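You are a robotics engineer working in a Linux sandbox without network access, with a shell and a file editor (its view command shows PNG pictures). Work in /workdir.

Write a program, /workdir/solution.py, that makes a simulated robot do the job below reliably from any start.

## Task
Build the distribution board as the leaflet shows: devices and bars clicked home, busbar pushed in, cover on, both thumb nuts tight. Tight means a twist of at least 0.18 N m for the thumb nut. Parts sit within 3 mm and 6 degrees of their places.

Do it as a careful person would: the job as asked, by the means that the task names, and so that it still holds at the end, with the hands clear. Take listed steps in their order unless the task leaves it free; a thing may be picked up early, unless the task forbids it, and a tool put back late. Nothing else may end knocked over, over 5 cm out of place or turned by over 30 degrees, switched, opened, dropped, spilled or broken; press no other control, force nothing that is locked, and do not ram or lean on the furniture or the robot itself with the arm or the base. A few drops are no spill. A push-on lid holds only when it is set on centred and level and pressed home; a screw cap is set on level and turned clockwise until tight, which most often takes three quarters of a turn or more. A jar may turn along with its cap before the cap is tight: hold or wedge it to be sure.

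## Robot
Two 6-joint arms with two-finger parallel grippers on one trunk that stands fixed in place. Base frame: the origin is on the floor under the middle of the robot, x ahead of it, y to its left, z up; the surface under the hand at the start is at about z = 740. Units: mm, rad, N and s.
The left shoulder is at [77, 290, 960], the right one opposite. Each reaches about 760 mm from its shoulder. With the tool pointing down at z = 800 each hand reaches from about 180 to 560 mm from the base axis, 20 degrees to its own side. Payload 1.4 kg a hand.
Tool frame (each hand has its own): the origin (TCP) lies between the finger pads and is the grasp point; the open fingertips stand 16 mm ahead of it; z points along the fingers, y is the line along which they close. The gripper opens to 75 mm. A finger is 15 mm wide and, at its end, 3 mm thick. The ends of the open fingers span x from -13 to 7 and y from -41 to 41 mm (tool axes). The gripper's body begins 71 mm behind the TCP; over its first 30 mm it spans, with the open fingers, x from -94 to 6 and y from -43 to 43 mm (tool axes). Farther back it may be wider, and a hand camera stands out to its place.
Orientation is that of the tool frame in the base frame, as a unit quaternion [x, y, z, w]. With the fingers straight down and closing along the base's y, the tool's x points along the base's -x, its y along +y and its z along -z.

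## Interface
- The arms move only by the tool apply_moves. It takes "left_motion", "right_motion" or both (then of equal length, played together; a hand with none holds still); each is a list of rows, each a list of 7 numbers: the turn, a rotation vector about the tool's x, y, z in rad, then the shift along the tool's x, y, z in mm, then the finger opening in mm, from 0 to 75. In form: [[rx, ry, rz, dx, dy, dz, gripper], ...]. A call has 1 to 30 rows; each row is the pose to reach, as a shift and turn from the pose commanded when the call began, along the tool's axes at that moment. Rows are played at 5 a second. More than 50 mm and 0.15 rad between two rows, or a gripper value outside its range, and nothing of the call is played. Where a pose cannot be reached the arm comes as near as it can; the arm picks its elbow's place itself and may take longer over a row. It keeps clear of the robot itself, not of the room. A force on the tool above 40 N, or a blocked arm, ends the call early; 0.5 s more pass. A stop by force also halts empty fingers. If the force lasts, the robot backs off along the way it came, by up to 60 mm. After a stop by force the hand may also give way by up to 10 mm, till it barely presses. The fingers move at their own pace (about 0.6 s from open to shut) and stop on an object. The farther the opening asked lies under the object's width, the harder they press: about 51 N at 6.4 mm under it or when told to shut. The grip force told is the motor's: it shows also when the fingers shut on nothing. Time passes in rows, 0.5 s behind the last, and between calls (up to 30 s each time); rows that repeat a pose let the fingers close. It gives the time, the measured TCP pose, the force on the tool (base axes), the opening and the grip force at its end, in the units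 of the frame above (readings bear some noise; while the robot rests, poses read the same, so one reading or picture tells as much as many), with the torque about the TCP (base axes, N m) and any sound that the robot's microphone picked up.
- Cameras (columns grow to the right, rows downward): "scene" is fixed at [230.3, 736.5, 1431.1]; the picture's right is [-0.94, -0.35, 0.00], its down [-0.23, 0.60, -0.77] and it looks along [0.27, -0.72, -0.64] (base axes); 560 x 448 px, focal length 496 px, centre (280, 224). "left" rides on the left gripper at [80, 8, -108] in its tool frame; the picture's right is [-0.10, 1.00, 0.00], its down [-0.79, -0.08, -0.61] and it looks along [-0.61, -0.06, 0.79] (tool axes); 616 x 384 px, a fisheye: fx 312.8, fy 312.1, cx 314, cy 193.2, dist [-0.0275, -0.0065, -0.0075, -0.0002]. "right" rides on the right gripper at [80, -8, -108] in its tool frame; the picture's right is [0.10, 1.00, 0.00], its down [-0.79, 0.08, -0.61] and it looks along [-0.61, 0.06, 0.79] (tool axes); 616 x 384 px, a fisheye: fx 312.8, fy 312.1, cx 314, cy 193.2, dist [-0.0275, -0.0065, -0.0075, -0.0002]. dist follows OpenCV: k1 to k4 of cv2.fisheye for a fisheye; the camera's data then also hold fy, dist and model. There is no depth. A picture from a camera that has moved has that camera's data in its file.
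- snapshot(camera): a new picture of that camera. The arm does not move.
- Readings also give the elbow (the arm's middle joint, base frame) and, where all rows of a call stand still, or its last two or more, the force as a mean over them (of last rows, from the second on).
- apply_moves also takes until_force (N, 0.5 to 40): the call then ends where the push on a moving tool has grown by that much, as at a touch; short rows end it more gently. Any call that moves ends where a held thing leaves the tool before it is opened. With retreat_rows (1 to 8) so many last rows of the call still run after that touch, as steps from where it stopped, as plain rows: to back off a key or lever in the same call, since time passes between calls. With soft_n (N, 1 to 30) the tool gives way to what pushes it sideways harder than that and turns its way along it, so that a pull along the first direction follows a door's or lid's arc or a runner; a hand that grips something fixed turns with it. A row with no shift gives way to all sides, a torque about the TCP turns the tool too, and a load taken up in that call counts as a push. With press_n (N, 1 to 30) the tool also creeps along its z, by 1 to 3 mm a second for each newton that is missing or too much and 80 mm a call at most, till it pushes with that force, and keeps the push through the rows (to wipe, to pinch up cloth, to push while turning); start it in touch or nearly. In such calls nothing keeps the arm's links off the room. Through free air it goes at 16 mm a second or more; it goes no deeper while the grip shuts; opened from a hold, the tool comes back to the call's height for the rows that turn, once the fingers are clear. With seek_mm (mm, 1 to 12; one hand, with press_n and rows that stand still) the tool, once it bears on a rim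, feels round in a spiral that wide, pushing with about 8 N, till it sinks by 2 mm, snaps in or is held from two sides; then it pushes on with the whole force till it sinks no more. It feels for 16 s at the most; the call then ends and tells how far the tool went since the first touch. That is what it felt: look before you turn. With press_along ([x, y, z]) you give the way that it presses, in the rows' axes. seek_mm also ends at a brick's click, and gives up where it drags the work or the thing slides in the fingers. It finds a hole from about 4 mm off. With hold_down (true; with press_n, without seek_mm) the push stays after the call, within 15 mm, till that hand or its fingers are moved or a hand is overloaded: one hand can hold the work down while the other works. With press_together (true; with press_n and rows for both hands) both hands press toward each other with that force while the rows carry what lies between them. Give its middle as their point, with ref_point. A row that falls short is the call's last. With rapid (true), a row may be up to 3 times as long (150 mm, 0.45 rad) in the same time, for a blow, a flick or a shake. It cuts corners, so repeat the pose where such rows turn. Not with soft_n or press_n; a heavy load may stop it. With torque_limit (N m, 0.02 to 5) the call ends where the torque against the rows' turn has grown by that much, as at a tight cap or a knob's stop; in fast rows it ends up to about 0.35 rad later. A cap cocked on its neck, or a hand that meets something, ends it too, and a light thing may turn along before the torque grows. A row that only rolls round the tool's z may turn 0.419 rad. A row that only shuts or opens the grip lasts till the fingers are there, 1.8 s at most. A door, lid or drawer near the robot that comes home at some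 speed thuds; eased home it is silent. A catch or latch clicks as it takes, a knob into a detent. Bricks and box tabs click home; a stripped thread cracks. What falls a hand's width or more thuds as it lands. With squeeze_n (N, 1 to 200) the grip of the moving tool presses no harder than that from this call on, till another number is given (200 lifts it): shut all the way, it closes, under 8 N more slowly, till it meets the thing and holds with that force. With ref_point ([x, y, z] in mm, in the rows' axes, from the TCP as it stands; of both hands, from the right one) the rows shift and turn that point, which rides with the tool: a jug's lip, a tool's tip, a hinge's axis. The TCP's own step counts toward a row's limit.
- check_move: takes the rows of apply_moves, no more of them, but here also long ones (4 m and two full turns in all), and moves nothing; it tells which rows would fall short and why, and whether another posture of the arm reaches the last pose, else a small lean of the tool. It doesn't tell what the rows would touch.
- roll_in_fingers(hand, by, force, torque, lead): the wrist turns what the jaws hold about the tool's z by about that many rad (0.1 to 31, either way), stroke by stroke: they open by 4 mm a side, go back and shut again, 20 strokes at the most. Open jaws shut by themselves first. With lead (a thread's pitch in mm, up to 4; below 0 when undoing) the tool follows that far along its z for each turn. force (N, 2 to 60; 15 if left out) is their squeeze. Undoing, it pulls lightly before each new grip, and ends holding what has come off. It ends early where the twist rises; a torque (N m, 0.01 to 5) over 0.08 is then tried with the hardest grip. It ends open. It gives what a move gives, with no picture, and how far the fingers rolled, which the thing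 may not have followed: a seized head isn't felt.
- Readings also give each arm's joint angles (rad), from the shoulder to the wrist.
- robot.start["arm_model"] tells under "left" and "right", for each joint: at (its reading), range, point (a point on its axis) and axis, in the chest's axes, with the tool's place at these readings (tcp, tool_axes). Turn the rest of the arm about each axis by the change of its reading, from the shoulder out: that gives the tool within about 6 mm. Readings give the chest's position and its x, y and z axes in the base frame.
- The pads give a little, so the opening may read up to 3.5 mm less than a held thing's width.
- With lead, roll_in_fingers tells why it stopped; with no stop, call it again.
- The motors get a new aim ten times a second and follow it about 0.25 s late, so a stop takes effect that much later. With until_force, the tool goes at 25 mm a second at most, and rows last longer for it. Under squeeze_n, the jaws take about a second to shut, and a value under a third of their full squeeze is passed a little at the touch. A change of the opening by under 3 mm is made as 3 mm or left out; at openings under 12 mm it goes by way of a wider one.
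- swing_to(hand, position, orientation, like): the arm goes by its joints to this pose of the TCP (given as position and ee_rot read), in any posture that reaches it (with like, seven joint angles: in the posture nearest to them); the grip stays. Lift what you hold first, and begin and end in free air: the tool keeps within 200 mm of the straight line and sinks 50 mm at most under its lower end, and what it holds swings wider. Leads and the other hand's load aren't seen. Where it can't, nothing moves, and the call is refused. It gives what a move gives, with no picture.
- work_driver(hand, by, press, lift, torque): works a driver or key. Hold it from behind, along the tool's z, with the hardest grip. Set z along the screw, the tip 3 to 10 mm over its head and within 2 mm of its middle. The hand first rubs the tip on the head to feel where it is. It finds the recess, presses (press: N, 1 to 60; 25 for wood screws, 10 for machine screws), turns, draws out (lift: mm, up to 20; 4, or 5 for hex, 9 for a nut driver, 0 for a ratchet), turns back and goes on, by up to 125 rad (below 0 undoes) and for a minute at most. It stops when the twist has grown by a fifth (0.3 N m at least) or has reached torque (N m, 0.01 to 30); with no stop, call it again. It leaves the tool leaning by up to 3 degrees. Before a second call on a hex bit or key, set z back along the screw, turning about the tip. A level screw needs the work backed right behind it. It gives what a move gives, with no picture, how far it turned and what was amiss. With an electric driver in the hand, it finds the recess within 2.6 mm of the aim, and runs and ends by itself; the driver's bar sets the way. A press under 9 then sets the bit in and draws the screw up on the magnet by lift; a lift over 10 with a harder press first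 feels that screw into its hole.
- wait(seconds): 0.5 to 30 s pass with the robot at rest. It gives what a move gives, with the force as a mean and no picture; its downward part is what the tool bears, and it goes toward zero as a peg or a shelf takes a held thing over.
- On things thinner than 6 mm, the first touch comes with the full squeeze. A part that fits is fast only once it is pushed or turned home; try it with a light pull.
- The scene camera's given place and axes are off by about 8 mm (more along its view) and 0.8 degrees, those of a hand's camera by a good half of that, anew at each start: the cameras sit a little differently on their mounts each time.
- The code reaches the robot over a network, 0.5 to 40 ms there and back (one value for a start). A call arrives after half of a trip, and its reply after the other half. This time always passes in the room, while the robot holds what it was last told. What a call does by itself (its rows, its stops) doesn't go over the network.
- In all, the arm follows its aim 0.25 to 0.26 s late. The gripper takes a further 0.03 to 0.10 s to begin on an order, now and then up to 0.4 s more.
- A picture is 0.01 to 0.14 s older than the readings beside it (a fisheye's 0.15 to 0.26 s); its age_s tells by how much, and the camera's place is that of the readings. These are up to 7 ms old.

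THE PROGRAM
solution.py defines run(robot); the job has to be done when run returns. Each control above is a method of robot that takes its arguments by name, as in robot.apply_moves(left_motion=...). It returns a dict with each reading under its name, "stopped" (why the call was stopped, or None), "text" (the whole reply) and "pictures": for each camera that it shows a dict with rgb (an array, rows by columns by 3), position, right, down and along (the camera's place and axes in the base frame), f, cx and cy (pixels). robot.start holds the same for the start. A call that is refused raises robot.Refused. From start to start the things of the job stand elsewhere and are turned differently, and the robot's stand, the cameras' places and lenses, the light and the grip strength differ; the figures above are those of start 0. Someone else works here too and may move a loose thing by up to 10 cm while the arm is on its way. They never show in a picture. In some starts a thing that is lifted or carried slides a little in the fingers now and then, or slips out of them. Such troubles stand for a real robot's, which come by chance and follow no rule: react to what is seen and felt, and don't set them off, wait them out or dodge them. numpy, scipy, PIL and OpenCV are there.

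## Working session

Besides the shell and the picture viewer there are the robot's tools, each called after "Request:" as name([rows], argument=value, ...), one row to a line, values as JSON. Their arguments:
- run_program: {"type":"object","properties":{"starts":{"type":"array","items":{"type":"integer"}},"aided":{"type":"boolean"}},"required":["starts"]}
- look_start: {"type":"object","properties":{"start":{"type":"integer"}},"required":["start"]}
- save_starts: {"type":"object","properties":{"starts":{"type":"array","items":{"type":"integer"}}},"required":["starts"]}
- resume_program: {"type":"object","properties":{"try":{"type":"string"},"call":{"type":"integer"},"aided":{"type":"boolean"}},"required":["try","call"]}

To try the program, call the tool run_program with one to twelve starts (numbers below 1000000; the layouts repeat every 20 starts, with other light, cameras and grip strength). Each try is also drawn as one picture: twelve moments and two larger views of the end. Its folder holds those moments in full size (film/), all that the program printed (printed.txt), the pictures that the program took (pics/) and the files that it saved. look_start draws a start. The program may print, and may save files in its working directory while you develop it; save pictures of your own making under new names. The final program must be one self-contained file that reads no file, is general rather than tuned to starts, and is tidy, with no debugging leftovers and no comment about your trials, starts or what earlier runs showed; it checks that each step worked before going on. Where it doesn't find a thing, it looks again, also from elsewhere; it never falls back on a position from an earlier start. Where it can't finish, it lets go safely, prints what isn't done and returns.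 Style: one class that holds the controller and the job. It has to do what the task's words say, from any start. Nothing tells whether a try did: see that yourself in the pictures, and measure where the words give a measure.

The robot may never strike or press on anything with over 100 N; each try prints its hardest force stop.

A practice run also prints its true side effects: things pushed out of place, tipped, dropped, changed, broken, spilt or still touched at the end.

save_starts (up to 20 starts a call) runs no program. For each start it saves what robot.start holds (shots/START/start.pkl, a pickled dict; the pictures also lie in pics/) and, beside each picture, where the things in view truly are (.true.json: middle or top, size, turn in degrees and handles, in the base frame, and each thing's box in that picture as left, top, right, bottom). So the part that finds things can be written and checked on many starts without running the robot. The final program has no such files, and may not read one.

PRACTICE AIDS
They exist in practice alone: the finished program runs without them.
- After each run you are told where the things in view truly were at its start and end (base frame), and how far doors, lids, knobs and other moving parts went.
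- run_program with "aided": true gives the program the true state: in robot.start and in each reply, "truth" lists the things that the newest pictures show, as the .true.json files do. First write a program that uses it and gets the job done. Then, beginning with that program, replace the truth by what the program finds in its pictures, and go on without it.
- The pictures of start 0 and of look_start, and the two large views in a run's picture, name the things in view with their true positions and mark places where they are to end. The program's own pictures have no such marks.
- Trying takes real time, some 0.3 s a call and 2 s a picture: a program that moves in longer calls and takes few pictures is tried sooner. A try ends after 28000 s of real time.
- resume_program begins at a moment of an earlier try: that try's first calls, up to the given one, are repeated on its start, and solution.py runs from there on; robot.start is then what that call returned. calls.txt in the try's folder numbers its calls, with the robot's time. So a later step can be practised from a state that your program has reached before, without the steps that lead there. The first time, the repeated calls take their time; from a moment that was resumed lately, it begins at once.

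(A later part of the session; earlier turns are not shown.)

```bash
cd /workdir && cat src/o_plan.py src/r_job.py src/q_nuts.py
```

```text
    # ---- planning how to take a part and where to put it

    def reach_costs(self, arm, tools):
        """The cost of taking up tool poses and of leaving them upward or backward."""
        room = [slack(arm.chain, motor_angles(arm.chain, arm.errors, pose))
                for pose in (tools, shift(z=30) @ tools, tools @ shift(z=-HOVER))]
        costs = penalty(np.min(room, 0), 0.05, 0.12)
        for other, tool in self.mishaps:
            if other is arm:
                alike = (tools[..., :3, :3] * tool[:3, :3]).sum((-1, -2)) > 2.8
                costs = costs + 5 * alike * (np.linalg.norm(tools[..., :3, 3] - tool[:3, 3], axis=-1) < 50)
        return costs

    def room_cost(self, arm, tool, width, solids, spare=SPARE):
        """The cost of the nearness of other things to the hand and the arm at a grip."""
        balls = np.vstack([finger_balls(width), swept(finger_balls(min(width + spare, 75)))])
        fingers = clearance(solids, carry_balls(tool, balls), 8)
        if fingers < 1:
            return np.inf
        body = self.gap(arm, motor_angles(arm.chain, arm.errors, tool), solids, swept(arm.balls))
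        return penalty(fingers, 1, 2) + penalty(body, 4, 8)

    def holding_cost(self, arm, tool, width, solids):
        return self.reach_costs(arm, tool) + self.room_cost(arm, tool, width, solids)

    def table_cost(self, tool, width):
        """Like room_cost, on a bare table."""
        fingers, body = ((balls[:, :3] @ tool[2, :3] - balls[:, 3]).min() + tool[2, 3] - TABLE_TOP
                         for balls in (finger_balls(width), self.arms[0].balls))
        return penalty(min(fingers, 8), 1, 2) + penalty(min(body, 25), 4, 8)

    def grip_costs(self, sort, pose, solids, skew=0):
        """For each arm and each grip, the cost of holding a part so at a pose."""
        sort.grips = sort.grips or grips_of(sort)
        tools = skewed(pose @ sort.grips.poses, skew)
        costs = np.array([self.reach_costs(arm, tools) for arm in self.arms])
        costs[:, (tools[:, 2, 2] > -0.4) | (np.abs(tools[:, 2, 1]) > 0.3)] = np.inf
        for side, number in np.argwhere(np.isfinite(costs)):
            costs[side, number] += self.room_cost(self.arms[side], tools[number], sort.grips.widths[number], solids)
        return costs

    def free_places(self, part, shunned):
        """Poses on the table, well clear of all else, in which a part may be set down, and the rough cost of each grip there."""
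        sort, grips = part.sort, part.sort.grips
        radius = np.linalg.norm(sort.form.high - sort.form.low) / 2
        spots = np.array(list(itertools.product(range(280, 620, 20), range(-500, 501, 20), [TABLE_TOP + 4])), float)
        room = gaps(solids_of([self.leaflet, (TRUNK, np.eye(4))] + self.things(without=part)), spots).min(1)
        room = np.minimum(room, 600 - np.abs(spots[:, 1]))
        for other in shunned:
            room = np.minimum(room, np.linalg.norm(spots - middle_of(other), axis=1) - 100)
        merit = np.where(room > radius + 12, np.minimum(room - radius, 70) - 0.06 * np.abs(spots[:, 1]), -np.inf)
        chosen = []
        while np.isfinite(merit.max()) and len(chosen) < 14:
            chosen.append(spots[merit.argmax()])
            merit[np.linalg.norm(spots - chosen[-1], axis=1) < 75] = -np.inf
        sites = np.array([shift(x, y, TABLE_TOP) @ turn(Z, yaw) for x, y, _ in chosen for yaw in range(0, 360, 20)])
        places, costs = [], []
        for stance in sort.stances:
            if chosen and (stance[2, 2] > 0.9 or stance[2, :3] @ part.pose[2, :3] > 0.9):
                stance = shift(*-carry(stance, sort.middle)[:2]) @ stance
                bare = np.array([self.table_cost(sites[0] @ stance @ pose, width) for pose, width in zip(grips.poses, grips.widths)])
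                axes = (stance @ grips.poses)[:, 2]
                usable = np.isfinite(bare) & (axes[:, 2] < -0.4) & (np.abs(axes[:, 1]) < 0.3)
                tools = sites[:, None] @ (stance @ grips.poses[usable] @ shift(z=-15))
                places.append(sites @ stance)
                costs.append(np.full((len(sites), 2, len(bare)), np.inf))
                for side, arm in enumerate(self.arms):
                    room = slack(arm.chain, angles_of(arm.chain, tools) - arm.errors[:6])
                    costs[-1][:, side, usable] = penalty(room, 0.15, 0.2) + bare[usable]
        return (np.concatenate(places), np.concatenate(costs)) if chosen else ([], [])

    def plan(self, part, seat, aside=False, shunned=()):
        """The next move that brings a part toward its seat: an arm, a grip and maybe a place to set it down on the way."""
        sort, solids = part.sort, self.obstacles(without=part)
        firsts = [self.grip_costs(sort, part.pose, solids)]
        if firsts[0].min() > 3:
            firsts += [self.grip_costs(sort, part.pose, solids, skew) + (skew / 10) ** 2 + np.where(sort.grips.widths > 46, np.inf, 0)
                       for skew in SKEWS[1:]]
        first = np.min(firsts, 0) + sort.grips.costs
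        grips, twins = sort.grips, [seat @ twin for twin in sort.twins]
        lasts = np.array([self.grip_costs(sort, self.board @ twin, self.obstacles(part, self.mounted_before(sort, seat)))
                          for twin in twins])
        last = lasts.min(0) + 4 * (1 - grips.poses[:, :3, 2] @ sort.entry.way)
        if sort is NUT:
            stroke = np.isfinite(lasts + np.roll(lasts, 1, 0)).sum(0)
            last += 45 / (stroke + 0.1) + np.linalg.norm((grips.poses @ np.r_[self.arms[0].chain.wrist, 1])[:, :2], axis=1) / 12

        def move(costs, place=None):
            side, number = np.unravel_index(costs.argmin(), costs.shape)
            return Record(arm=self.arms[side], grip=grips.poses[number], width=grips.widths[number], place=place,
                          seat=twins[lasts[:, side, number].argmin()], cost=costs.min(), taking=first[side, number],
                          skew=SKEWS[np.argmin([costs[side, number] for costs in firsts])])

        direct = move(first + last + (np.inf if aside else 0))
        if direct.cost <= first.min() + last.min() + REGRIP:
            return direct
        places, between = self.free_places(part, shunned)
        checked = set()
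        for _ in range(300 if len(places) else 0):
            resting = (between + last + grips.costs).min((1, 2)) + REGRIP
            onward = np.minimum(last, (between + resting[:, None, None]).min(0)) + grips.costs
            totals = first + between + (between + onward).min((1, 2))[:, None, None] + REGRIP
            if totals.min() >= direct.cost:
                break
            chosen = np.unravel_index(totals.argmin(), totals.shape)
            spot = chosen[0]
            unchecked = {chosen, (spot, *np.unravel_index((between[spot] + onward).argmin(), first.shape))} - checked
            if not unchecked:
                return move(totals[spot], places[spot])
            for _, side, number in unchecked:
                arm, tool = self.arms[side], places[spot] @ grips.poses[number]
                exact = self.holding_cost(arm, tool, grips.widths[number], solids)
                if exact > between[spot, side, number] + 1:
                    alike = (grips.poses[:, :3, :3] * grips.poses[number, :3, :3]).sum((1, 2)) > 2.95
                    between[spot, side, alike] = np.maximum(between[spot, side, alike], exact)
                between[spot, side, number] = exact
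            checked |= unchecked
        return direct

    def mounted_before(self, sort, seat):
        """The parts that the board holds when it is a seat's turn."""
        count = [step[1] is seat for step in LEAFLET].index(True)
        return self.mounted + [Record(sort=sort, seat=seat) for sort, seat in LEAFLET[len(self.mounted):count]]

    def in_the_way(self, part):
        """The loose parts that must go for a part to be taken most easily."""
        costs = self.grip_costs(part.sort, part.pose, solids_of(self.furniture() + self.fixtures())) + part.sort.grips.costs
        near = [(other, solids_of([(other.sort.form, other.pose)])) for other in self.loose
                if other is not part and np.linalg.norm(middle_of(other) - middle_of(part)) < 280]
        best = Record(cost=np.inf, parts=[])
        for side, number in np.transpose(np.unravel_index(costs.argsort(None), costs.shape)):
            if costs[side, number] >= best.cost:
                break
            tool, width = part.pose @ part.sort.grips.poses[number], part.sort.grips.widths[number]
            parts = [other for other, solids in near if self.room_cost(self.arms[side], tool, width, solids) > 2.5]
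            best = min(best, Record(cost=costs[side, number] + 2 * REGRIP * len(parts), parts=parts), key=lambda way: way.cost)
        return best.parts

    # ---- the job

    def seat_of(self, part):
        return next(seat for sort, seat in LEAFLET[len(self.mounted):] if sort is part.sort)

    def advance(self, part, aside=False, shunned=()):
        """Makes one move that brings a part nearer to its seat; tells whether there was any to make."""
        move = self.plan(part, self.seat_of(part), aside, shunned)
        if not move.taking < 8 and len(shunned) < 2:
            for other in self.in_the_way(part):
                if not any(other is spared for spared in shunned) and self.advance(other, True, (*shunned, part)):
                    return True
        if not np.isfinite(move.cost):
            self.log("NONE", part.sort.name)  # dev
            return False
        self.log_plan(part, move)  # dev
        if self.pick(part, move):
            if move.place is None:
                self.install(move.arm, move.seat)
            else:
                self.set_down(move.arm, move.place)
        return True

    def next_part(self):
        """The part to deal with now: one that the growing assembly would hide, or else the leaflet's next."""
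        for part in self.loose:
            if not part.cleared:
                later = self.fixtures(self.mounted_before(part.sort, self.seat_of(part)))
                if self.grip_costs(part.sort, part.pose, solids_of(self.furniture() + later)).min() > 4:
                    return part, True
                part.cleared = True
        wanted = [part for part in self.loose if part.sort is LEAFLET[len(self.mounted)][0]]
        solids = self.obstacles
        return min(wanted, key=lambda part: self.grip_costs(part.sort, part.pose, solids(part)).min(), default=None), False

    def build(self):
        tries = 0
        while len(self.mounted) < len(LEAFLET) and tries < 16:
            count = len(self.mounted)
            self.checkpoint("step")  # dev
            if not all(any(self.put_back(arm) for _ in range(3)) for arm in self.arms if arm.held):
                break
            self.find_missing()
            part, early = self.next_part()
            if part is None:
                break
            if early:
                self.log("EARLY", part.sort.name)  # dev
                pose = part.pose
                part.cleared = not self.advance(part, True) or apart(pose, part.pose)[0] > 50
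            elif not self.advance(part):
                break
            tries = tries + 1 if len(self.mounted) == count else 0
    # ---- thumb nuts

    def find_stud(self, arm, seat):
        """Feels the held nut onto its stud; tells whether it sank.

        The camera errs mostly along its line of sight, so the height of a first touch also tells the error sideways."""
        sight = inverse(seat)[:3, :3] @ (seat[:3, 3] + STUD_TOP * Z - (self.tool(arm) @ arm.mount)[:3, 3])
        slant = sight[:2] / sight[2]

        def place():
            return (inverse(seat) @ self.pose(arm))[:3, 3]

        def touch(spot, height):
            self.settle(arm, seat @ shift(*spot, height + 6), 0.9, tries=5)
            self.servo(arm, seat @ shift(*spot, height + 2))
            self.push(arm, seat @ shift(*spot, height - 3), -2 * Z)
            return place()[2]

        top = touch(2.5 * unit(slant)[::-1] * (1, -1), STUD_TOP)
        centre = slant * (top + FLEX - STUD_TOP)
        self.log("NUT top", top, centre)  # dev
        for attempt in range(4 if abs(top - STUD_TOP) < 8 else 0):
            self.glide(arm, seat @ shift(*place()[:2], top + 7))
            touch(centre, top)
            drag = 1.0
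            for count in range(10 + 5 * attempt):
                miss = place() - (*centre, top)
                self.log("  chord", count, miss, drag)  # dev
                if miss[2] < -1.8 or np.linalg.norm(miss[:2]) > 5.5:
                    break
                spot = centre + min(1.2 + 0.25 * count, 3.5) * np.array([np.cos(2.4 * count), np.sin(2.4 * count)])
                way = unit(spot - place()[:2])
                self.push(arm, seat @ shift(*spot, top), seat[:3, :3] @ np.r_[drag * way, -2.5], step=6.0)
                drag = np.clip(drag + 0.25 * (spot - place()[:2]) @ way, 0, 4.5)
            self.push(arm, seat @ shift(*place()[:2], top - 6), -4 * Z)
            if 4.5 < top - place()[2] < 9:
                self.push(arm, self.pose(arm), -Z)
                return True
        return False

    def stroke_ends(self, arm, seat):
        """How far, in degrees, the hand may turn about a stud: counterclockwise and clockwise."""
        solids = self.obstacles()

        def free(degrees):
            tool = seat @ turn(Z, degrees) @ arm.grip
            return (slack(arm.chain, motor_angles(arm.chain, arm.errors, tool)) > 0.06
                    and np.isfinite(self.room_cost(arm, tool, arm.width, solids)))

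        return [[0, *itertools.takewhile(free, range(0, 48 * step, step))][-1] for step in (5, -5)]

    def sweep(self, arm, seat, start, end, force=0):
        """Rows that turn the hand about a stud, bearing down on it."""
        rows = [self.posture(arm, seat @ turn(Z, degrees)) for degrees in np.linspace(start, end, int(abs(end - start) / 7.5) + 2)]
        return [angles + aim_beyond(arm.chain, arm.errors, angles, inverse(arm.grip)[:3, 3], -force * Z) for angles in rows]

    def screw_on(self, arm, seat):
        """Puts the held nut on its stud and turns it down, stroke by stroke; tells whether it is tight."""
        part = arm.held
        if not self.find_stud(arm, seat):
            self.glide(arm, shift(z=18) @ self.pose(arm))
            return False
        found = inverse(seat) @ self.tool(arm)
        arm.grip = centred = frame(arm.grip[:3, :3], (0, 0, 12)) @ shift(*-PAD)
        start, end = self.stroke_ends(arm, seat)
        start -= (start - end) % 45 * (start - end > 45)
        arm.grip, spin, turned, torque = found, 0, 0, 0
        self.log("NUT ends", start, end)  # dev
        while torque < TIGHT and turned < 9 * 360 and start - end > 15 and self.holding(arm):
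            if spin > end:
                step = min(spin - end, 3 if torque > 0.22 else 10 if turned > 5.5 * 360 else 52)
                self.play(arm, self.sweep(arm, seat, spin, spin - step, 3)[1:], 0)
                spin, turned, torque = spin - step, turned + step, self.read(arm, "ft_torque")[2]
                self.log("NUT step", turned, spin, untwist(inverse(seat @ turn(Z, spin)) @ self.pose(arm))[[0,1,2,5]] * [1,1,1,57.3], torque, self.read(arm, "width"), self.probe(arm, seat))  # dev
            else:
                rest = self.sweep(arm, seat, end, end)
                arm.grip, spin = centred, start
                back = self.sweep(arm, seat, end, start)
                self.play(arm, rest + back[:1] + back + back[-1:] * 4, [0] * 2 + [arm.width + SPARE] * (len(back) + 2) + [0] * 3)
        if arm.held:
            self.let_go(arm)
            if torque < TIGHT:
                self.lose(part)
        return torque >= TIGHT
```

```bash
cd /workdir && cat src/p_handle.py; cat dev/hooks.py dev/build.py dev/e6.py dev/e12.py
```

```text
    # ---- handling parts

    def best_fit(self, views, form, expected, starts, others, firm, enough):
        """Fits a shape from one start after another, till one of them shows enough of its edges."""
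        best = Record(score=-1)
        for start in starts:
            best = max(best, fit_pose(views, form, start, (14, 10, 7, 5, 3, 2), others, firm, expected), key=lambda fit: fit.score)
            if best.score > enough:
                break
        return best

    def refit(self, part, views):
        """Fits a loose part to some views; one that rests on the table is kept level with it."""
        pose = grounded(part.sort, part.pose)
        resting = np.less(apart(pose, part.pose), (5, 8)).all()
        pose = pose if resting else part.pose
        spreads = ((15, 15, 1.5), (0.3, 0.3, 10)) if resting else (6, 5)
        firm = firmness(inverse(pose) @ shift(*carry(pose, part.sort.middle)), *spreads)
        starts = [shift(x, y) @ pose for x, y in itertools.product((0, -8, 8), repeat=2)]
        return self.best_fit(views, part.sort.form, pose, starts, self.things(without=part), firm, 0.55)

    def check_grip(self, view):
        """Finds how the part sits in the fingers."""
        arm = view.arm
        slides = [np.eye(4), shift(z=6), shift(x=6), shift(x=-6)] + [turn(Y, degrees) for degrees in (-10, 10, -22, 22)]
        starts = [self.tool(arm) @ shift(*PAD) @ slide @ shift(*-PAD) @ inverse(arm.grip) for slide in slides]
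        firm = firmness(arm.grip @ shift(*PAD), (4, 0.4, 4), (1, 6, 1))
        fit = self.best_fit([view], arm.held.sort.form, starts[0], starts, self.things(), firm, 0.5)
        self.log("grip", fit.score, fit.count, untwist(inverse(arm.grip) @ inverse(fit.pose) @ self.tool(arm)) * [1, 1, 1, 57, 57, 57])  # dev
        arm.grip = inverse(fit.pose) @ self.tool(arm)

    def holding(self, arm):
        """Tells whether a hand still holds its part; if not, that part counts as lost."""
        if arm.held and not -5 < self.read(arm, "width") - arm.width < 2.5:
            self.log("LOST", arm.held.sort.name, self.read(arm, "width"), arm.width)  # dev
            part, tool = arm.held, self.tool(arm)
            self.let_go(arm)
            self.lose(part)
            self.mishaps.append((arm, tool))
        return arm.held is not None

    def lose(self, part):
        self.loose = [other for other in self.loose if other is not part]
        self.missing.append(part)

    def pick(self, part, move):
        """Takes a loose part; tells whether it is held."""
        arm = move.arm
        planned = skewed(part.pose @ move.grip, move.skew)
        if not self.travel(arm, self.posture(arm, planned @ shift(z=-HOVER)), min(move.width + SPARE, 75)):
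            self.mishaps.append((arm, planned))
            return False
        fit = self.refit(part, [self.snap(arm)])
        self.log("refit", part.sort.name, fit.score, fit.count, fit.pose[:3, 3] - part.pose[:3, 3], apart(fit.pose, part.pose)[1])  # dev
        if fit.score < 0.3:
            self.mishaps.append((arm, planned))
            self.lose(part)
            return False
        part.pose = fit.pose
        tool = skewed(part.pose @ move.grip, move.skew)
        cost = self.holding_cost(arm, tool, move.width, self.obstacles(without=part))
        if cost > move.taking + 3 or np.greater(apart(tool, planned), (16, 10)).any():
            self.log("REPLAN", cost, move.taking)  # dev
            return False
        arrived = (self.settle(arm, tool @ shift(z=-22), 1.6) and np.linalg.norm(self.servo(arm, tool @ shift(z=-8))) < 9
                   and self.settle(arm, tool, 1.2, tries=3))
        if not arrived:
            self.log("BLOCKED PICK")  # dev
            self.mishaps.append((arm, planned))
            self.glide(arm, tool @ shift(z=-HOVER))
            return False
        off = untwist(inverse(tool) @ self.tool(arm))
        self.hold(arm, 2, 0)
        self.hold(arm, 2)
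        arm.held, arm.grip, arm.width = part, move.grip @ twist(off * (1, 0, 1, 0, 1, 0)), move.width
        self.loose = [other for other in self.loose if other is not part]
        if self.holding(arm):
            self.glide(arm, shift(z=18) @ self.pose(arm))
        return self.holding(arm)

    def let_go(self, arm):
        """Eases off, opens the fingers and draws them back."""
        part, arm.held = arm.held, None
        part.pose, arm.grip = self.pose(arm), np.eye(4)
        self.aim_at(arm, self.angles(arm) + 0.5 * arm.trim, 25.0)
        tool = self.tool(arm)
        self.hold(arm, 2, min(max(arm.width, self.read(arm, "width")) + SPARE, 75))
        self.glide(arm, tool @ shift(z=-HOVER), 14.0)

    def set_down(self, arm, place):
        """Stands the held part on the table; tells whether the hand is free."""
        part = arm.held
        arrived = self.travel(arm, self.posture(arm, shift(z=20) @ place))
        if self.holding(arm) and arrived:
            self.check_grip(self.snap(arm))
        if not (arm.held and arrived and np.isfinite(self.holding_cost(arm, shift(z=4) @ place @ arm.grip, arm.width, self.obstacles()))):
            self.mishaps.append((arm, place @ arm.grip))
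            return arm.held is None
        self.settle(arm, shift(z=7) @ place, 2.0)
        self.push(arm, shift(z=-2) @ place, -3 * Z)
        self.log("down", untwist(inverse(place) @ self.pose(arm)) * [1, 1, 1, 57, 57, 57])  # dev
        if self.holding(arm):
            self.let_go(arm)
            self.loose.append(part)
            part.pose = grounded(part.sort, part.pose)
            if apart(part.pose, place)[1] > 15:
                self.lose(part)
        return True

    def put_back(self, arm):
        """Sets the held part down wherever that is easiest, tilted if it has turned too far in the fingers."""
        part, solids = arm.held, self.obstacles()
        level = self.free_places(part, ())[0]
        tilted = DOWN @ inverse(arm.grip)
        tilted = shift(*-carry(tilted, part.sort.middle)[:2], -carry(tilted, part.sort.form.corners)[..., 2].min()) @ tilted
        places = np.concatenate([level, [shift(*carry(place, part.sort.middle)[:2], TABLE_TOP) @ turn(Z, 40 * k) @ tilted
                                         for k, place in enumerate(level)]])
        tools = places @ arm.grip
        costs = (self.reach_costs(arm, tools) + np.linalg.norm(tools[:, :3, 3] - self.tool(arm)[:3, 3], axis=1) / 200
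                 + np.repeat((0, 15), len(level)) + [self.table_cost(tool, arm.width) for tool in tools])
        options = [(costs[k] + self.room_cost(arm, tools[k], arm.width, solids), k) for k in costs.argsort()[:80]]
        return any(self.set_down(arm, places[k]) for cost, k in sorted(options)[:2] if np.isfinite(cost))

    # ---- fitting parts

    def sight_assembly(self, view, others):
        """The pose of the board as one view finds it, which is the most exact for that hand near that place."""
        form = joined([(BOARD, np.eye(4))] + [(part.sort.form, part.seat) for part in self.mounted])
        others = others + [(part.sort.form, part.pose) for part in self.loose]
        fit = fit_pose([view], form, self.board, (10, 7, 5, 3, 2, 2), others, firmness(np.eye(4), 2.5, 0.3), self.board)
        self.log("local board", fit.score, fit.count, untwist(inverse(self.board) @ fit.pose) * [1, 1, 1, 57, 57, 57])  # dev
        return fit.pose

    def before(self, sort, seat, distance, aside=0.0):
        """The pose on the board of a part that is on its way into a seat."""
        return shift(*aside * sort.entry.aside - distance * sort.entry.way) @ seat

    def stand_by(self, arm, seat):
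        """The posture in which a held part waits near its seat for the last look."""
        sort, solids, balls = arm.held.sort, self.obstacles(), self.riding_balls(arm, ())
        postures = [self.posture(arm, self.board @ self.before(sort, seat, sort.entry.lead + extra, aside))
                    for extra, aside in ((5, 14), (5, 9), (17, 14), (17, 9), (32, 9))]
        return max(postures, key=lambda angles: min(self.gap(arm, angles, solids, balls), 9, 200 * slack(arm.chain, angles)))

    def ease_in(self, arm, board, seat):
        """Creeps up to a seat, and enters it only once the part is in line."""
        sort = arm.held.sort
        way, depth = board[:3, :3] @ sort.entry.way, sort.entry.depth
        self.settle(arm, board @ self.before(sort, seat, sort.entry.lead, 5), 1.5, tries=4)
        for distance in np.arange(sort.entry.lead - 5, depth + 7, -5):
            self.servo(arm, board @ self.before(sort, seat, distance, 5))
        distance = depth + 6.0
        while distance > depth - 4:
            miss = self.servo(arm, board @ self.before(sort, seat, distance, 0.3))
            distance -= 2.2 if np.linalg.norm(np.cross(miss, way)) < 0.9 or distance < depth + 1 else 0.6
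        for distance in np.arange(distance - 2, 0, -5):
            self.servo(arm, board @ self.before(sort, seat, distance))

    def drive(self, arm, pose, way, forces, point=(0, 0, 0)):
        """Pushes harder and harder till something clicks, then eases off; tells whether it did."""
        clicks = self.clicks
        for force in forces:
            whole = self.push(arm, pose, force * way, point)
            self.log("PUSH", force, untwist(inverse(pose) @ self.pose(arm)) * [1, 1, 1, 57, 57, 57])  # dev
            if self.clicks > clicks or not whole:
                break
        self.push(arm, pose, 2 * way, point)
        return self.clicks > clicks

    def inspect(self, arm, part, seat):
        """Looks at a part that should be in its seat; tells whether it is, and the board's pose."""
        view = self.snap(arm)
        board = self.sight_assembly(view, [(part.sort.form, self.board @ seat)])
        others = [(form, board @ inverse(self.board) @ pose) for form, pose in self.fixtures()]
        starts = [board @ self.before(part.sort, seat, distance) for distance in (0, 5, part.sort.entry.depth)]
        fit = self.best_fit([view], part.sort.form, starts[0], starts, others, firmness(np.eye(4), 4, 3), 0.5)
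        self.log("INSPECT", part.sort.name, fit.score, fit.count, untwist(inverse(board @ seat) @ fit.pose) * [1, 1, 1, 57, 57, 57])  # dev
        part.pose = self.board @ inverse(board) @ fit.pose
        return fit.score > 0.25 and np.less(apart(fit.pose, board @ seat), (3.2, 5)).all(), board

    def press_home(self, part, seat, board):
        """Presses a part that lies in its seat with shut fingers; tells whether it clicked."""
        way, spot = board[:3, :3] @ part.sort.entry.way, carry(board @ seat, part.sort.entry.button)
        tools = np.array([shift(*spot) @ turn(Z, heading) @ turn(Y, lean) @ turn(Z, roll - heading) @ DOWN @ shift(*-TIP)
                          for lean in range(0, 60, 5) for heading in range(0, 360, 15) for roll in range(0, 360, 15)])
        slant = tools[:, :3, 2] @ way
        costs = np.array([self.reach_costs(arm, tools) + np.where(slant > 0.6, 25 * (1 - slant), np.inf) for arm in self.arms])
        solids = solids_of(self.furniture() + self.things() + [(part.sort.form, self.board @ seat)])
        back, best = shift(*-5 * way), Record(cost=np.inf)
        for side, number in np.transpose(np.unravel_index(costs.argsort(None)[:1500], costs.shape)):
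            if costs[side, number] >= best.cost - 0.5:
                break
            arm, tool = self.arms[side], self.board @ inverse(board) @ back @ tools[number]
            cost = costs[side, number] + self.room_cost(arm, tool, 0, solids, spare=0)
            best = min(best, Record(cost=cost, arm=arm, tool=tools[number]), key=lambda option: option.cost)
        self.log("PRESS", best.cost, best.cost < 99 and (best.arm.name, best.tool[:3, 2]))  # dev
        if not np.isfinite(best.cost):
            return False
        arm, tool = best.arm, best.tool
        self.loose.append(part)
        away = shift(*-14 * way) @ tool @ shift(z=-10)
        arrived = self.travel(arm, self.posture(arm, away), 0)
        self.loose.pop()
        if not arrived:
            self.mishaps.append((arm, tool))
            return False
        tool = self.sight_assembly(self.snap(arm), [(part.sort.form, part.pose)]) @ inverse(board) @ tool
        self.settle(arm, back @ tool, 1.0)
        self.servo(arm, tool)
        clicked = self.drive(arm, tool, unit(2 * way + tool[:3, 2]), (6, 14, 20, 24, 28, 32), TIP)
        self.glide(arm, away)
        return clicked

    def push_in(self, arm, board, seat):
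        """Pushes the held part into a seat, and tells whether it is home; one that sticks is drawn back."""
        part, sort = arm.held, arm.held.sort
        self.ease_in(arm, board, seat)
        way = board[:3, :3] @ sort.entry.way
        self.push(arm, board @ seat, 5 * way)
        short = (board @ seat - self.pose(arm))[:3, 3] @ way
        self.log("SHORT", short)  # dev
        self.checkpoint("in", arm=arm, seat=seat, board=board)  # dev
        forces = (9,) if sort.entry.button is None else (10, 15, 19, 23, 27)
        clicked = short < 7 and self.drive(arm, board @ seat, way, forces)
        short = (board @ seat - self.pose(arm))[:3, 3] @ way
        self.log("SHORT", short, clicked)  # dev
        if not self.holding(arm):
            return False
        if not clicked and short > 3.5:
            self.glide(arm, board @ self.before(sort, seat, sort.entry.lead + 5, 2))
            return False
        self.let_go(arm)
        placed, board = self.inspect(arm, part, seat)
        if clicked or placed and (sort.entry.button is None or any(self.press_home(part, seat, board) for _ in range(2))):
            return True
        self.loose.append(part)
        return False

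    def install(self, arm, seat):
        """Brings the held part into a seat, in up to three goes."""
        part = arm.held
        for _ in range(3):
            if not (arm.held and self.travel(arm, self.stand_by(arm, seat)) and self.holding(arm)):
                break
            view = self.snap(arm)
            self.check_grip(view)
            board = self.sight_assembly(view, [(part.sort.form, self.pose(arm))])
            hand = carry_balls(self.board @ seat @ arm.grip, np.vstack([arm.balls, finger_balls(arm.width)]))
            if clearance(self.obstacles(), hand) < -1.5:
                self.log("GRIP WONT DO")  # dev
                break
            if self.screw_on(arm, board @ seat) if part.sort is NUT else self.push_in(arm, board, seat):
                part.seat = seat
                self.mounted.append(part)
                return
        self.mishaps.append((arm, self.board @ seat @ arm.grip))
import pickle, time, os, json
np.set_printoptions(precision=2,suppress=True,linewidth=220)
_LOG=open('log.txt','w',buffering=1); _N=[0]; _T0=time.time()
class Counting:
    def __init__(self,r): self.r=r; self.start=r.start; self.Refused=r.Refused
    def __getattr__(self,k):
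        f=getattr(self.r,k)
        def g(**kw): _N[0]+=1; return f(**kw)
        return g
def _log(self,*a): print('%.1f'%self.reading['clock'],*[('%.2f'%x if isinstance(x,float) else x) for x in a],file=_LOG)
def _extra(r): return ' | '.join(l[:300] for l in r['text'].split('\n') if not l.startswith(('left_','right_','chest','clock','stops so','right joints','left joints')))
LIMIT=2400
def _log_move(self,arm,rows,options):
    if self.reading['clock']>LIMIT: raise RuntimeError('time limit')
    r=self.reading; m=self.read_pose(arm)
    _log(self,'  #%d'%_N[0],arm.name[0],len(rows),'rows',m[:3,3].round(1),'err',(m[:3,3]-arm.aim[:3,3]).round(1),'F',self.read(arm,'ft_force'),'w',r[arm.name+'_width'],'g',r[arm.name+'_grasp_force'],options or '',_extra(r))
_V=[0]
def _log_view(self,view,reply):
    view.n=_V[0]; _V[0]+=1; a=view.arm
    self.truth=reply.get('truth')
    pickle.dump(dict(hand=a.name,rgb=reply['pictures'][a.name]['rgb'],lens=a.lens,opening=view.opening,angles=view.angles,chain=a.chain,errors=a.errors,mount=a.mount,board=self.board,truth=reply.get('truth'),clock=self.reading['clock'],grip=a.grip,held=a.held and a.held.sort.name,loose=[(p.sort.name,p.pose) for p in self.loose],mounted=[(p.sort.name,p.seat) for p in self.mounted],other=[(o.chain,o.errors,self.angles(o)) for o in self.arms if o is not a][0]),open('v%03d.pkl'%view.n,'wb'))
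    _log(self,'  #%d'%_N[0],'view',view.n,a.name)
def _log_plan(self,p,m):
    lean=lambda P:np.degrees(np.arccos(-(P@m.grip)[2,2]))
    self.log('PLAN',p.sort.name,m.arm.name,m.cost,'w',m.width,'lean',lean(p.pose),lean(self.board@m.seat if m.place is None else m.place),'skew',m.skew,'at',middle_of(p).round(),'seat' if m.place is None else m.place[:3,3],'real %.0f cpu %.0f'%(time.time()-_T0,time.process_time()))
_SHARED={**{s.name:s for s,_ in LEAFLET},**{'seat%d'%k:s for k,(_,s) in enumerate(LEAFLET)}}
def _checkpoint(self,tag,**extra):
    class P(pickle.Pickler):
        def persistent_id(s,o):
            for k,v in _SHARED.items():
                if v is o: return k
    with open('cp%04d.pkl'%_N[0],'wb') as f: P(f).dump(({k:v for k,v in self.__dict__.items() if k not in('robot','reading','views')},extra))
    self.log('CHECKPOINT',tag,_N[0])
def restore(robot,run,call):
    class U(pickle.Unpickler):
        def persistent_load(s,k): return _SHARED[k]
    d,extra=U(open('/workdir/runs/%s/cp%04d.pkl'%(run,call),'rb')).load()
    b=BoardBuilder.__new__(BoardBuilder); b.__dict__.update(d); b.robot=Counting(robot); b.reading=robot.start; _N[0]=call
    return b,Record(**extra)
BoardBuilder.log=_log; BoardBuilder.log_move=_log_move; BoardBuilder.log_view=_log_view; BoardBuilder.log_plan=_log_plan; BoardBuilder.checkpoint=_checkpoint
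BoardBuilder.probe=lambda *a:''
import sys,glob,re
def source():
    src=''
    for f in sorted(glob.glob('/workdir/src/[a-z]_*.py')):
        t=open(f).read().strip('\n')
        src+=('' if not src else '\n\n' if t.startswith('    ') else '\n\n\n')+t
    return src+'\n'
if __name__=='__main__':
    # build.py final | build.py dev [experiment.py ...] [NAME=value ...]
    src=source()
    if sys.argv[1]=='final':
        src=''.join(l for l in src.splitlines(True) if not l.rstrip().endswith('# dev'))
    else:
        src+='\n\n'+open('/workdir/dev/hooks.py').read()+''.join('\n'+(f+'\n' if '=' in f else open('/workdir/dev/'+f).read()) for f in sys.argv[2:])
    compile(src,'solution.py','exec'); open('/workdir/solution.py','w').write(src); print(len(src.splitlines()),'lines')
def from_truth(b,T):
    parts=parts_from_truth(T)
    for p in parts: p.pose=b.gauge@p.pose; p.cleared=False
    return parts
def _find_missing(b):
    for p in b.missing:
        P=middle_of(p); arm=b.arms[int(P[1]>0)]
        for d in ((0.2,0,-1),(0.6,0,-1),(0,0.5,-1)):
            if b.look_at(arm,(P[0],P[1],740),d,280): pass
        T=[t for t in b.robot.start['truth']] if False else b.truth
        new=[q for q in from_truth(b,T) if q.sort is p.sort or ('breaker' in q.sort.name and 'breaker' in p.sort.name and not 'leak' in q.sort.name+p.sort.name)]
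        new=[q for q in new if all(np.linalg.norm(middle_of(q)-middle_of(o))>15 for o in b.loose) and all(np.linalg.norm(middle_of(q)-carry(b.board@o.seat,o.sort.middle))>8 for o in b.mounted)]
        b.log('REFIND',p.sort.name,len(new))
        if new: p.pose=min(new,key=lambda q:apart(q.pose,p.pose)[0]).pose; b.loose.append(p)
    b.missing=[]
BoardBuilder.find_missing=_find_missing
def survey(b,arm):
    for x,y,d in ((600,40,(0.45,-0.3,-1)),(600,230,(0.45,0,-1)),(600,420,(0.45,0.2,-1)),(300,440,(-0.1,0.2,-1)),(300,250,(-0.2,0,-1)),(300,60,(-0.1,-0.3,-1))):
        v=b.look_at(arm,(x,y*arm.side,740),np.multiply(d,(1,arm.side,1)),300); b.log('survey',x,y,v is not None)
def run(robot):
    b=BoardBuilder(Counting(robot)); T=robot.start['truth']; b.gauge=np.eye(4); b.loose=from_truth(b,T)
    key=[k for k in range(20) if json.load(open(f'/workdir/shots/{k}/pics/000_scene.true.json'))['things'][0]['centre']==T[0]['centre']][0]
    B=json.load(open('/workdir/tmp/boards.json'))[str(key)]; TB=shift(B[0],B[1],748)@turn(Z,B[2]); b.board=TB
    for arm in b.arms: b.park(arm)
    for arm in b.arms: b.calibrate_arm(arm); survey(b,arm)
    b.gauge=b.board@inverse(TB); b.loose=from_truth(b,T); b.log('gauge',b.board[:3,3]-TB[:3,3],apart(b.board,TB))
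    b.leaflet=(shape(box("white",(0,150),190,(0,330)),500),shift(b.board[0,3]+200,b.board[1,3],740)@turn(Y,25))
    if not SURVEY_ONLY: b.build()
    for arm in b.arms: b.park(arm)
def run(robot):
    b=BoardBuilder(Counting(robot))
    for arm in b.arms: b.park(arm)
    for arm in b.arms: b.calibrate_arm(arm); b.log('survey',len(b.survey(arm)))
    b.checkpoint('SURVEYED')
    for arm in b.arms: b.park(arm)
```

```bash
cd /workdir && cat dev/dlib.py dev/dettest.py dev/dt.sh dev/lg.sh dev/raw.sh dev/plantest.py dev/truthpose.py; sed -n 1,135p dev/lib.py | cut -c1-200 | grep -n "^def " ; ls runs | tail -40; df -h /workdir /tmp | tail -2
```

```text
exec(open('/workdir/dev/lib.py').read()); exec(open('/workdir/dev/truthpose.py').read())
BOARDS=json.load(open('/workdir/tmp/boards.json'))
def survey_set(run,n=None):
    """views of a survey with the final calibration, board, truth parts in the program's frame"""
    if n is None:
        n=0
        for l in open(f'/workdir/runs/{run}/log.txt'):
            if 'gauge' in l or 'SURVEYED' in l: break
            n+=' view ' in l
    views=[loadv(run,k) for k in range(n)]
    last={v.hand:v for v in views}; fin=views[-1]; errors={fin.hand:fin.errors,('left' if fin.hand=='right' else 'right'):fin.other[1]}
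    keep=[]; seen={}
    for v in views:
        seen[v.hand]=seen.get(v.hand,0)+1
        if seen[v.hand]<=2: continue
        v.errors=errors[v.hand]; v.camera=v.pose=true_pose(v.chain,v.errors,v.angles)@v.mount; keep.append(v)
    key=int(run.split('start')[1])%20; B=BOARDS[str(key)]; gauge=fin.board@inverse(shift(B[0],B[1],748)@turn(Z,B[2]))
    parts=parts_from_truth(json.load(open(f'/workdir/shots/{key}/pics/000_scene.true.json'))['things'])
    for p in parts: p.pose=gauge@p.pose
    return keep,fin.board,parts
SETS=['030_start101','029_start102','029_start103','029_start104','030_start105','030_start106','030_start108','030_start109','030_start112','030_start114','030_start116','016_start0','016_start10','016_start11','016_start13']
def near_views(views,P,k=6,far=480):
    c=[(np.linalg.norm(v.camera[:3,3]-P),v) for v in views if in_sight(v,project(v.lens,carry(inverse(v.camera),P)))]
    return [v for d,v in sorted(c,key=lambda e:e[0])[:k] if d<far]
def true_parts(run):
    return [Record(sort=SORT[k],pose=P) for k,P in pickle.load(open('/workdir/tmp/refined.pkl','rb'))[run]]
def bset(run):
    views,board,_=survey_set(run)
    for v in views: v.smooth=balanced(v.rgb,v.clear)
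    return views,board
def cached_maps(run,views,fresh=False):
    f='/workdir/tmp/maps_%s.npy'%run
    if fresh or not os.path.exists(f): np.save(f,np.array([paint_maps(views,l) for l in range(12)]).astype(np.float16))
    return np.load(f).astype(np.float32)
exec(open('/workdir/dev/dlib.py').read())
import time
for run in [SETS[int(k)] for k in sys.argv[1:]]:
    views,board=bset(run); T=true_parts(run)
    if os.environ.get('NOCAL'): views=[v for v in views if not 2<=v.n<8 and not 19<=v.n<24]; maps=np.array([paint_maps(views,l) for l in range(12)])
    else: maps=cached_maps(run,views)
    pass; t1=time.time(); SEEN.clear()
    out=table_outline(maps); leaf=find_leaflet(maps)
    G=GRID.reshape(-1,3); cells=np.flatnonzero(maps[0,0].ravel()<0.8); cells=cells[within(out,G[cells])>8]
    known=[(BOARD,board),(LEAFLET_STAND,leaf)]
    found=detect(views,maps,cells,[s for s,_ in LEAFLET],known); txt=[]
    for b in SEEN:
        tp=min(T,key=lambda p:np.linalg.norm(middle_of(p)-middle_of(b))); d=np.linalg.norm(middle_of(tp)-middle_of(b)); ang=min(apart(tp.pose@w,b.pose)[1] for w in tp.sort.twins)
        good=any(b is f for f in found); right=b.sort is NUT and b.edges>0.45 or tp.sort is b.sort and d<8 and ang<8
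        if good!=right or (good and (b.edges<0.4 or b.colours<0.28)) or (not good and b.edges>0.22 and b.colours>0.1):
            txt.append('\n  %-22s'%b.sort.name+' %s g %.0f col %.2f edges %.2f n%d '%(middle_of(b)[:2].round(),b.gain,b.colours,b.edges,len(b.sights))+('OK' if right else '?? %s %.0f %.0f'%(tp.sort.name,d,ang))+('' if good else ' REJECT'))
    txt.insert(0,['%s %.2f'%(p.sort.name[-6:],m) for p in found for m in [identify(p,[p.sort],known+[(q.sort.form,q.pose) for q in found if q is not p])] if m<0.45])
    print(run,len(found),len(SEEN),'%.0f s'%(time.time()-t1),*txt,flush=True)
    pickle.dump([(p.sort.name,p.pose,[(v.n,P) for v,P in p.sights]) for p in found],open('/workdir/tmp/found_%s.pkl'%run,'wb'))
cd /workdir; (python dev/dettest.py 0 1 2 3 4 5 6 > /tmp/o1 2>&1 &  python dev/dettest.py 7 8 9 10 11 12 13 14 > /tmp/o2 2>&1; wait); cat /tmp/o1 /tmp/o2
#!/bin/bash
# lg.sh run [from] [to] : compact log
awk -v a=${2:-0} -v b=${3:-99999} '$1>=a && $1<=b' /workdir/runs/$1/log.txt | grep -E "PLAN|refit| grip|SHORT|INSPECT|PRESS|LOST|NONE|ROUTE|ROLL|heard|stopped|EARLY|REFIND|WONT|gauge|FOUND|REPLAN|BLOCKED|NUT|Error" | sed -E 's/ real [0-9]+ cpu [0-9]+//; s/ +/ /g; s/\[ /[/g; s/ \]/]/g; s/; the commanded.*//; s/earth leakage breaker/RCD/; s/breaker/br/; s/\.00//g; s/ rows \[[^]]*\]//; s/ w [0-9.]+ g [0-9.]+//' | cut -c1-170
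#!/bin/bash
awk -v a=$2 -v b=$3 '$1>=a && $1<=b' /workdir/runs/$1/log.txt | sed -E 's/ +/ /g; s/\[ /[/g; s/ \]/]/g; s/; the commanded.*//; s/\.00//g; s/ rows//' | grep -v "${4:-XXX}" | cut -c1-150
import time,sys
exec(open('/workdir/dev/lib.py').read()); exec(open('/workdir/dev/truthpose.py').read())
BoardBuilder.log=lambda *a:None
def seat_of(b,p): return [seat for sort,seat in LEAFLET[len(b.mounted):] if sort is p.sort][0]
def advance(b,p,seat,aside=False,shunned=()):
    m=b.plan(p,seat,aside,shunned)
    if not m.taking<8 and len(shunned)<2:
        w=[o for o in b.in_the_way(p) if not any(o is s for s in shunned)]
        if w:
            txt,ok=advance(b,w[0],seat_of(b,w[0]),True,(*shunned,p))
            if ok is not None: return ' {%s%s}'%(w[0].sort.name[:6],txt),False
    if not np.isfinite(m.cost): return ' NONE@%s'%middle_of(p)[:2].round(),None
    lean=lambda P:np.degrees(np.arccos(-(P@m.grip)[2,2]))
    txt=' %s%.0f[%.0f>%.0f]'%(m.arm.name[0],m.cost,lean(p.pose),lean(b.board@m.seat if m.place is None else m.place))
    if m.skew: txt+='skew%d'%m.skew
    if m.place is not None: p.pose=m.place
    return txt,m.place is None
for s in map(int,sys.argv[1:]):
    st=pickle.load(open(f'/workdir/shots/{s}/start.pkl','rb')); b=BoardBuilder(Record(start=st))
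    T=json.load(open(f'/workdir/shots/{s}/pics/000_scene.true.json'))['things']; b.loose=parts_from_truth(T)
    B=json.load(open('/workdir/tmp/boards.json'))[str(s)]; b.board=shift(B[0],B[1],748)@turn(Z,B[2])
    b.leaflet=(shape(box("white",(0,150),170,(0,330)),500),shift(B[0]+205,B[1],740)@turn(Y,25))
    out=[]; t=time.time()
    for p in list(b.loose):
        seat=seat_of(b,p)
        c=b.grip_costs(p.sort,p.pose,solids_of(b.furniture()+b.fixtures(b.mounted_before(p.sort,seat))))
        if c.min()>4:
            txt='EARLY %s %.0f'%(p.sort.name[:8],c.min())
            for k in range(3):
                old=p.pose; x,ok=advance(b,p,seat,True); txt+=x
                if ok is None or p.pose is not old: break
            out.append(txt)
    for sort,seat in LEAFLET:
        c=[p for p in b.loose if p.sort is sort]
        if not c: continue
        p=c[0]; txt=sort.name[:5]+':'
        for k in range(6):
            x,ok=advance(b,p,seat); txt+=x
            if ok is not False: break
        b.loose=[q for q in b.loose if q is not p]; p.seat=seat; b.mounted.append(p); out.append(txt)
    print(s,'|'.join(out),'%.0fs'%(time.time()-t),flush=True)
SORTS={'comb busbar':BUSBAR,'board cover':COVER,'main switch':MAIN_SWITCH,'earth leakage breaker':LEAKAGE_BREAKER,'arrester socket':SOCKET,'end stop':END_STOP,'arrester cartridge':CARTRIDGE,'neutral bar':NEUTRAL_BAR,'earth bar':EARTH_BAR,'thumb nut':NUT}
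def parts_from_truth(T):
    out=[]; br=iter((YELLOW,BLUE,GREEN,BLUE,BLACK,GREEN))
    for t in T:
        if t['name'] not in SORTS and t['name']!='circuit breaker': continue
        sort=next(br) if t['name']=='circuit breaker' else SORTS[t['name']]
        R=turn(Z,t['yaw'])
        if t['tilt']>45: R=R@turn(X,90) if 'bar' in t['name'] else R@(turn(Z,180) if (sort is MAIN_SWITCH or sort is LEAKAGE_BREAKER) else np.eye(4))@turn(Y,-90)
        W=shift(*t['centre'])@R@shift(*-sort.middle); W[2,3]+=740-carry(W,sort.form.corners)[...,2].min()
        out.append(Record(sort=sort,pose=W))
    return out
6:def campose(p):
8:def oldlog(run):
16:def zoom(rgb,boxx,sc,path,grid=20,gain=1.0,pts=()):
26:def prep(v,mount=None):
32:def fit1(v,form,pose,reaches=(12,8,5,3,2,2),others=(),prior=None):
42:def overlay(v,items,boxx=None,sc=2,gain=1.2):
48:def grid(ims,cols,path='/workdir/tmp/a.png'):
53:def refine(pieces,obs,iters=4,fixed=(),show=True,reach=3,others=None):
80:def loadv(run,n,final=None):
85:def partviews(run):
91:def crop(v,P,r,size=300,gain=None,items=()):
102:def seen(run,n,name,r=70,size=400,refit=True):
110:def views_before(run,pat):
117:def loadcp(run,call):
123:def scene_of(v):
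128:def full(run,n,sc=1,boxx=None,marks=True,gain=1.3):
130:def view_at(run,t):
008_start0
008_start1
008_start2
008_start7
009_start2
010_start2
011_start10
011_start13
012_start13
013_start13
014_start13
015_start13
016_start0
016_start10
016_start11
016_start13
017_start0
018_start0
019_start0
020_start0
021_start0
022_start0
023_start0
024_start0
025_start0
026_start0
027_start0
028_start0
029_start101
029_start102
029_start103
029_start104
030_start101
030_start105
030_start106
030_start108
030_start109
030_start112
030_start114
030_start116
/dev/vda        252G  4.1G   78G   6% /
/dev/vda        252G  4.1G   78G   6% /
```

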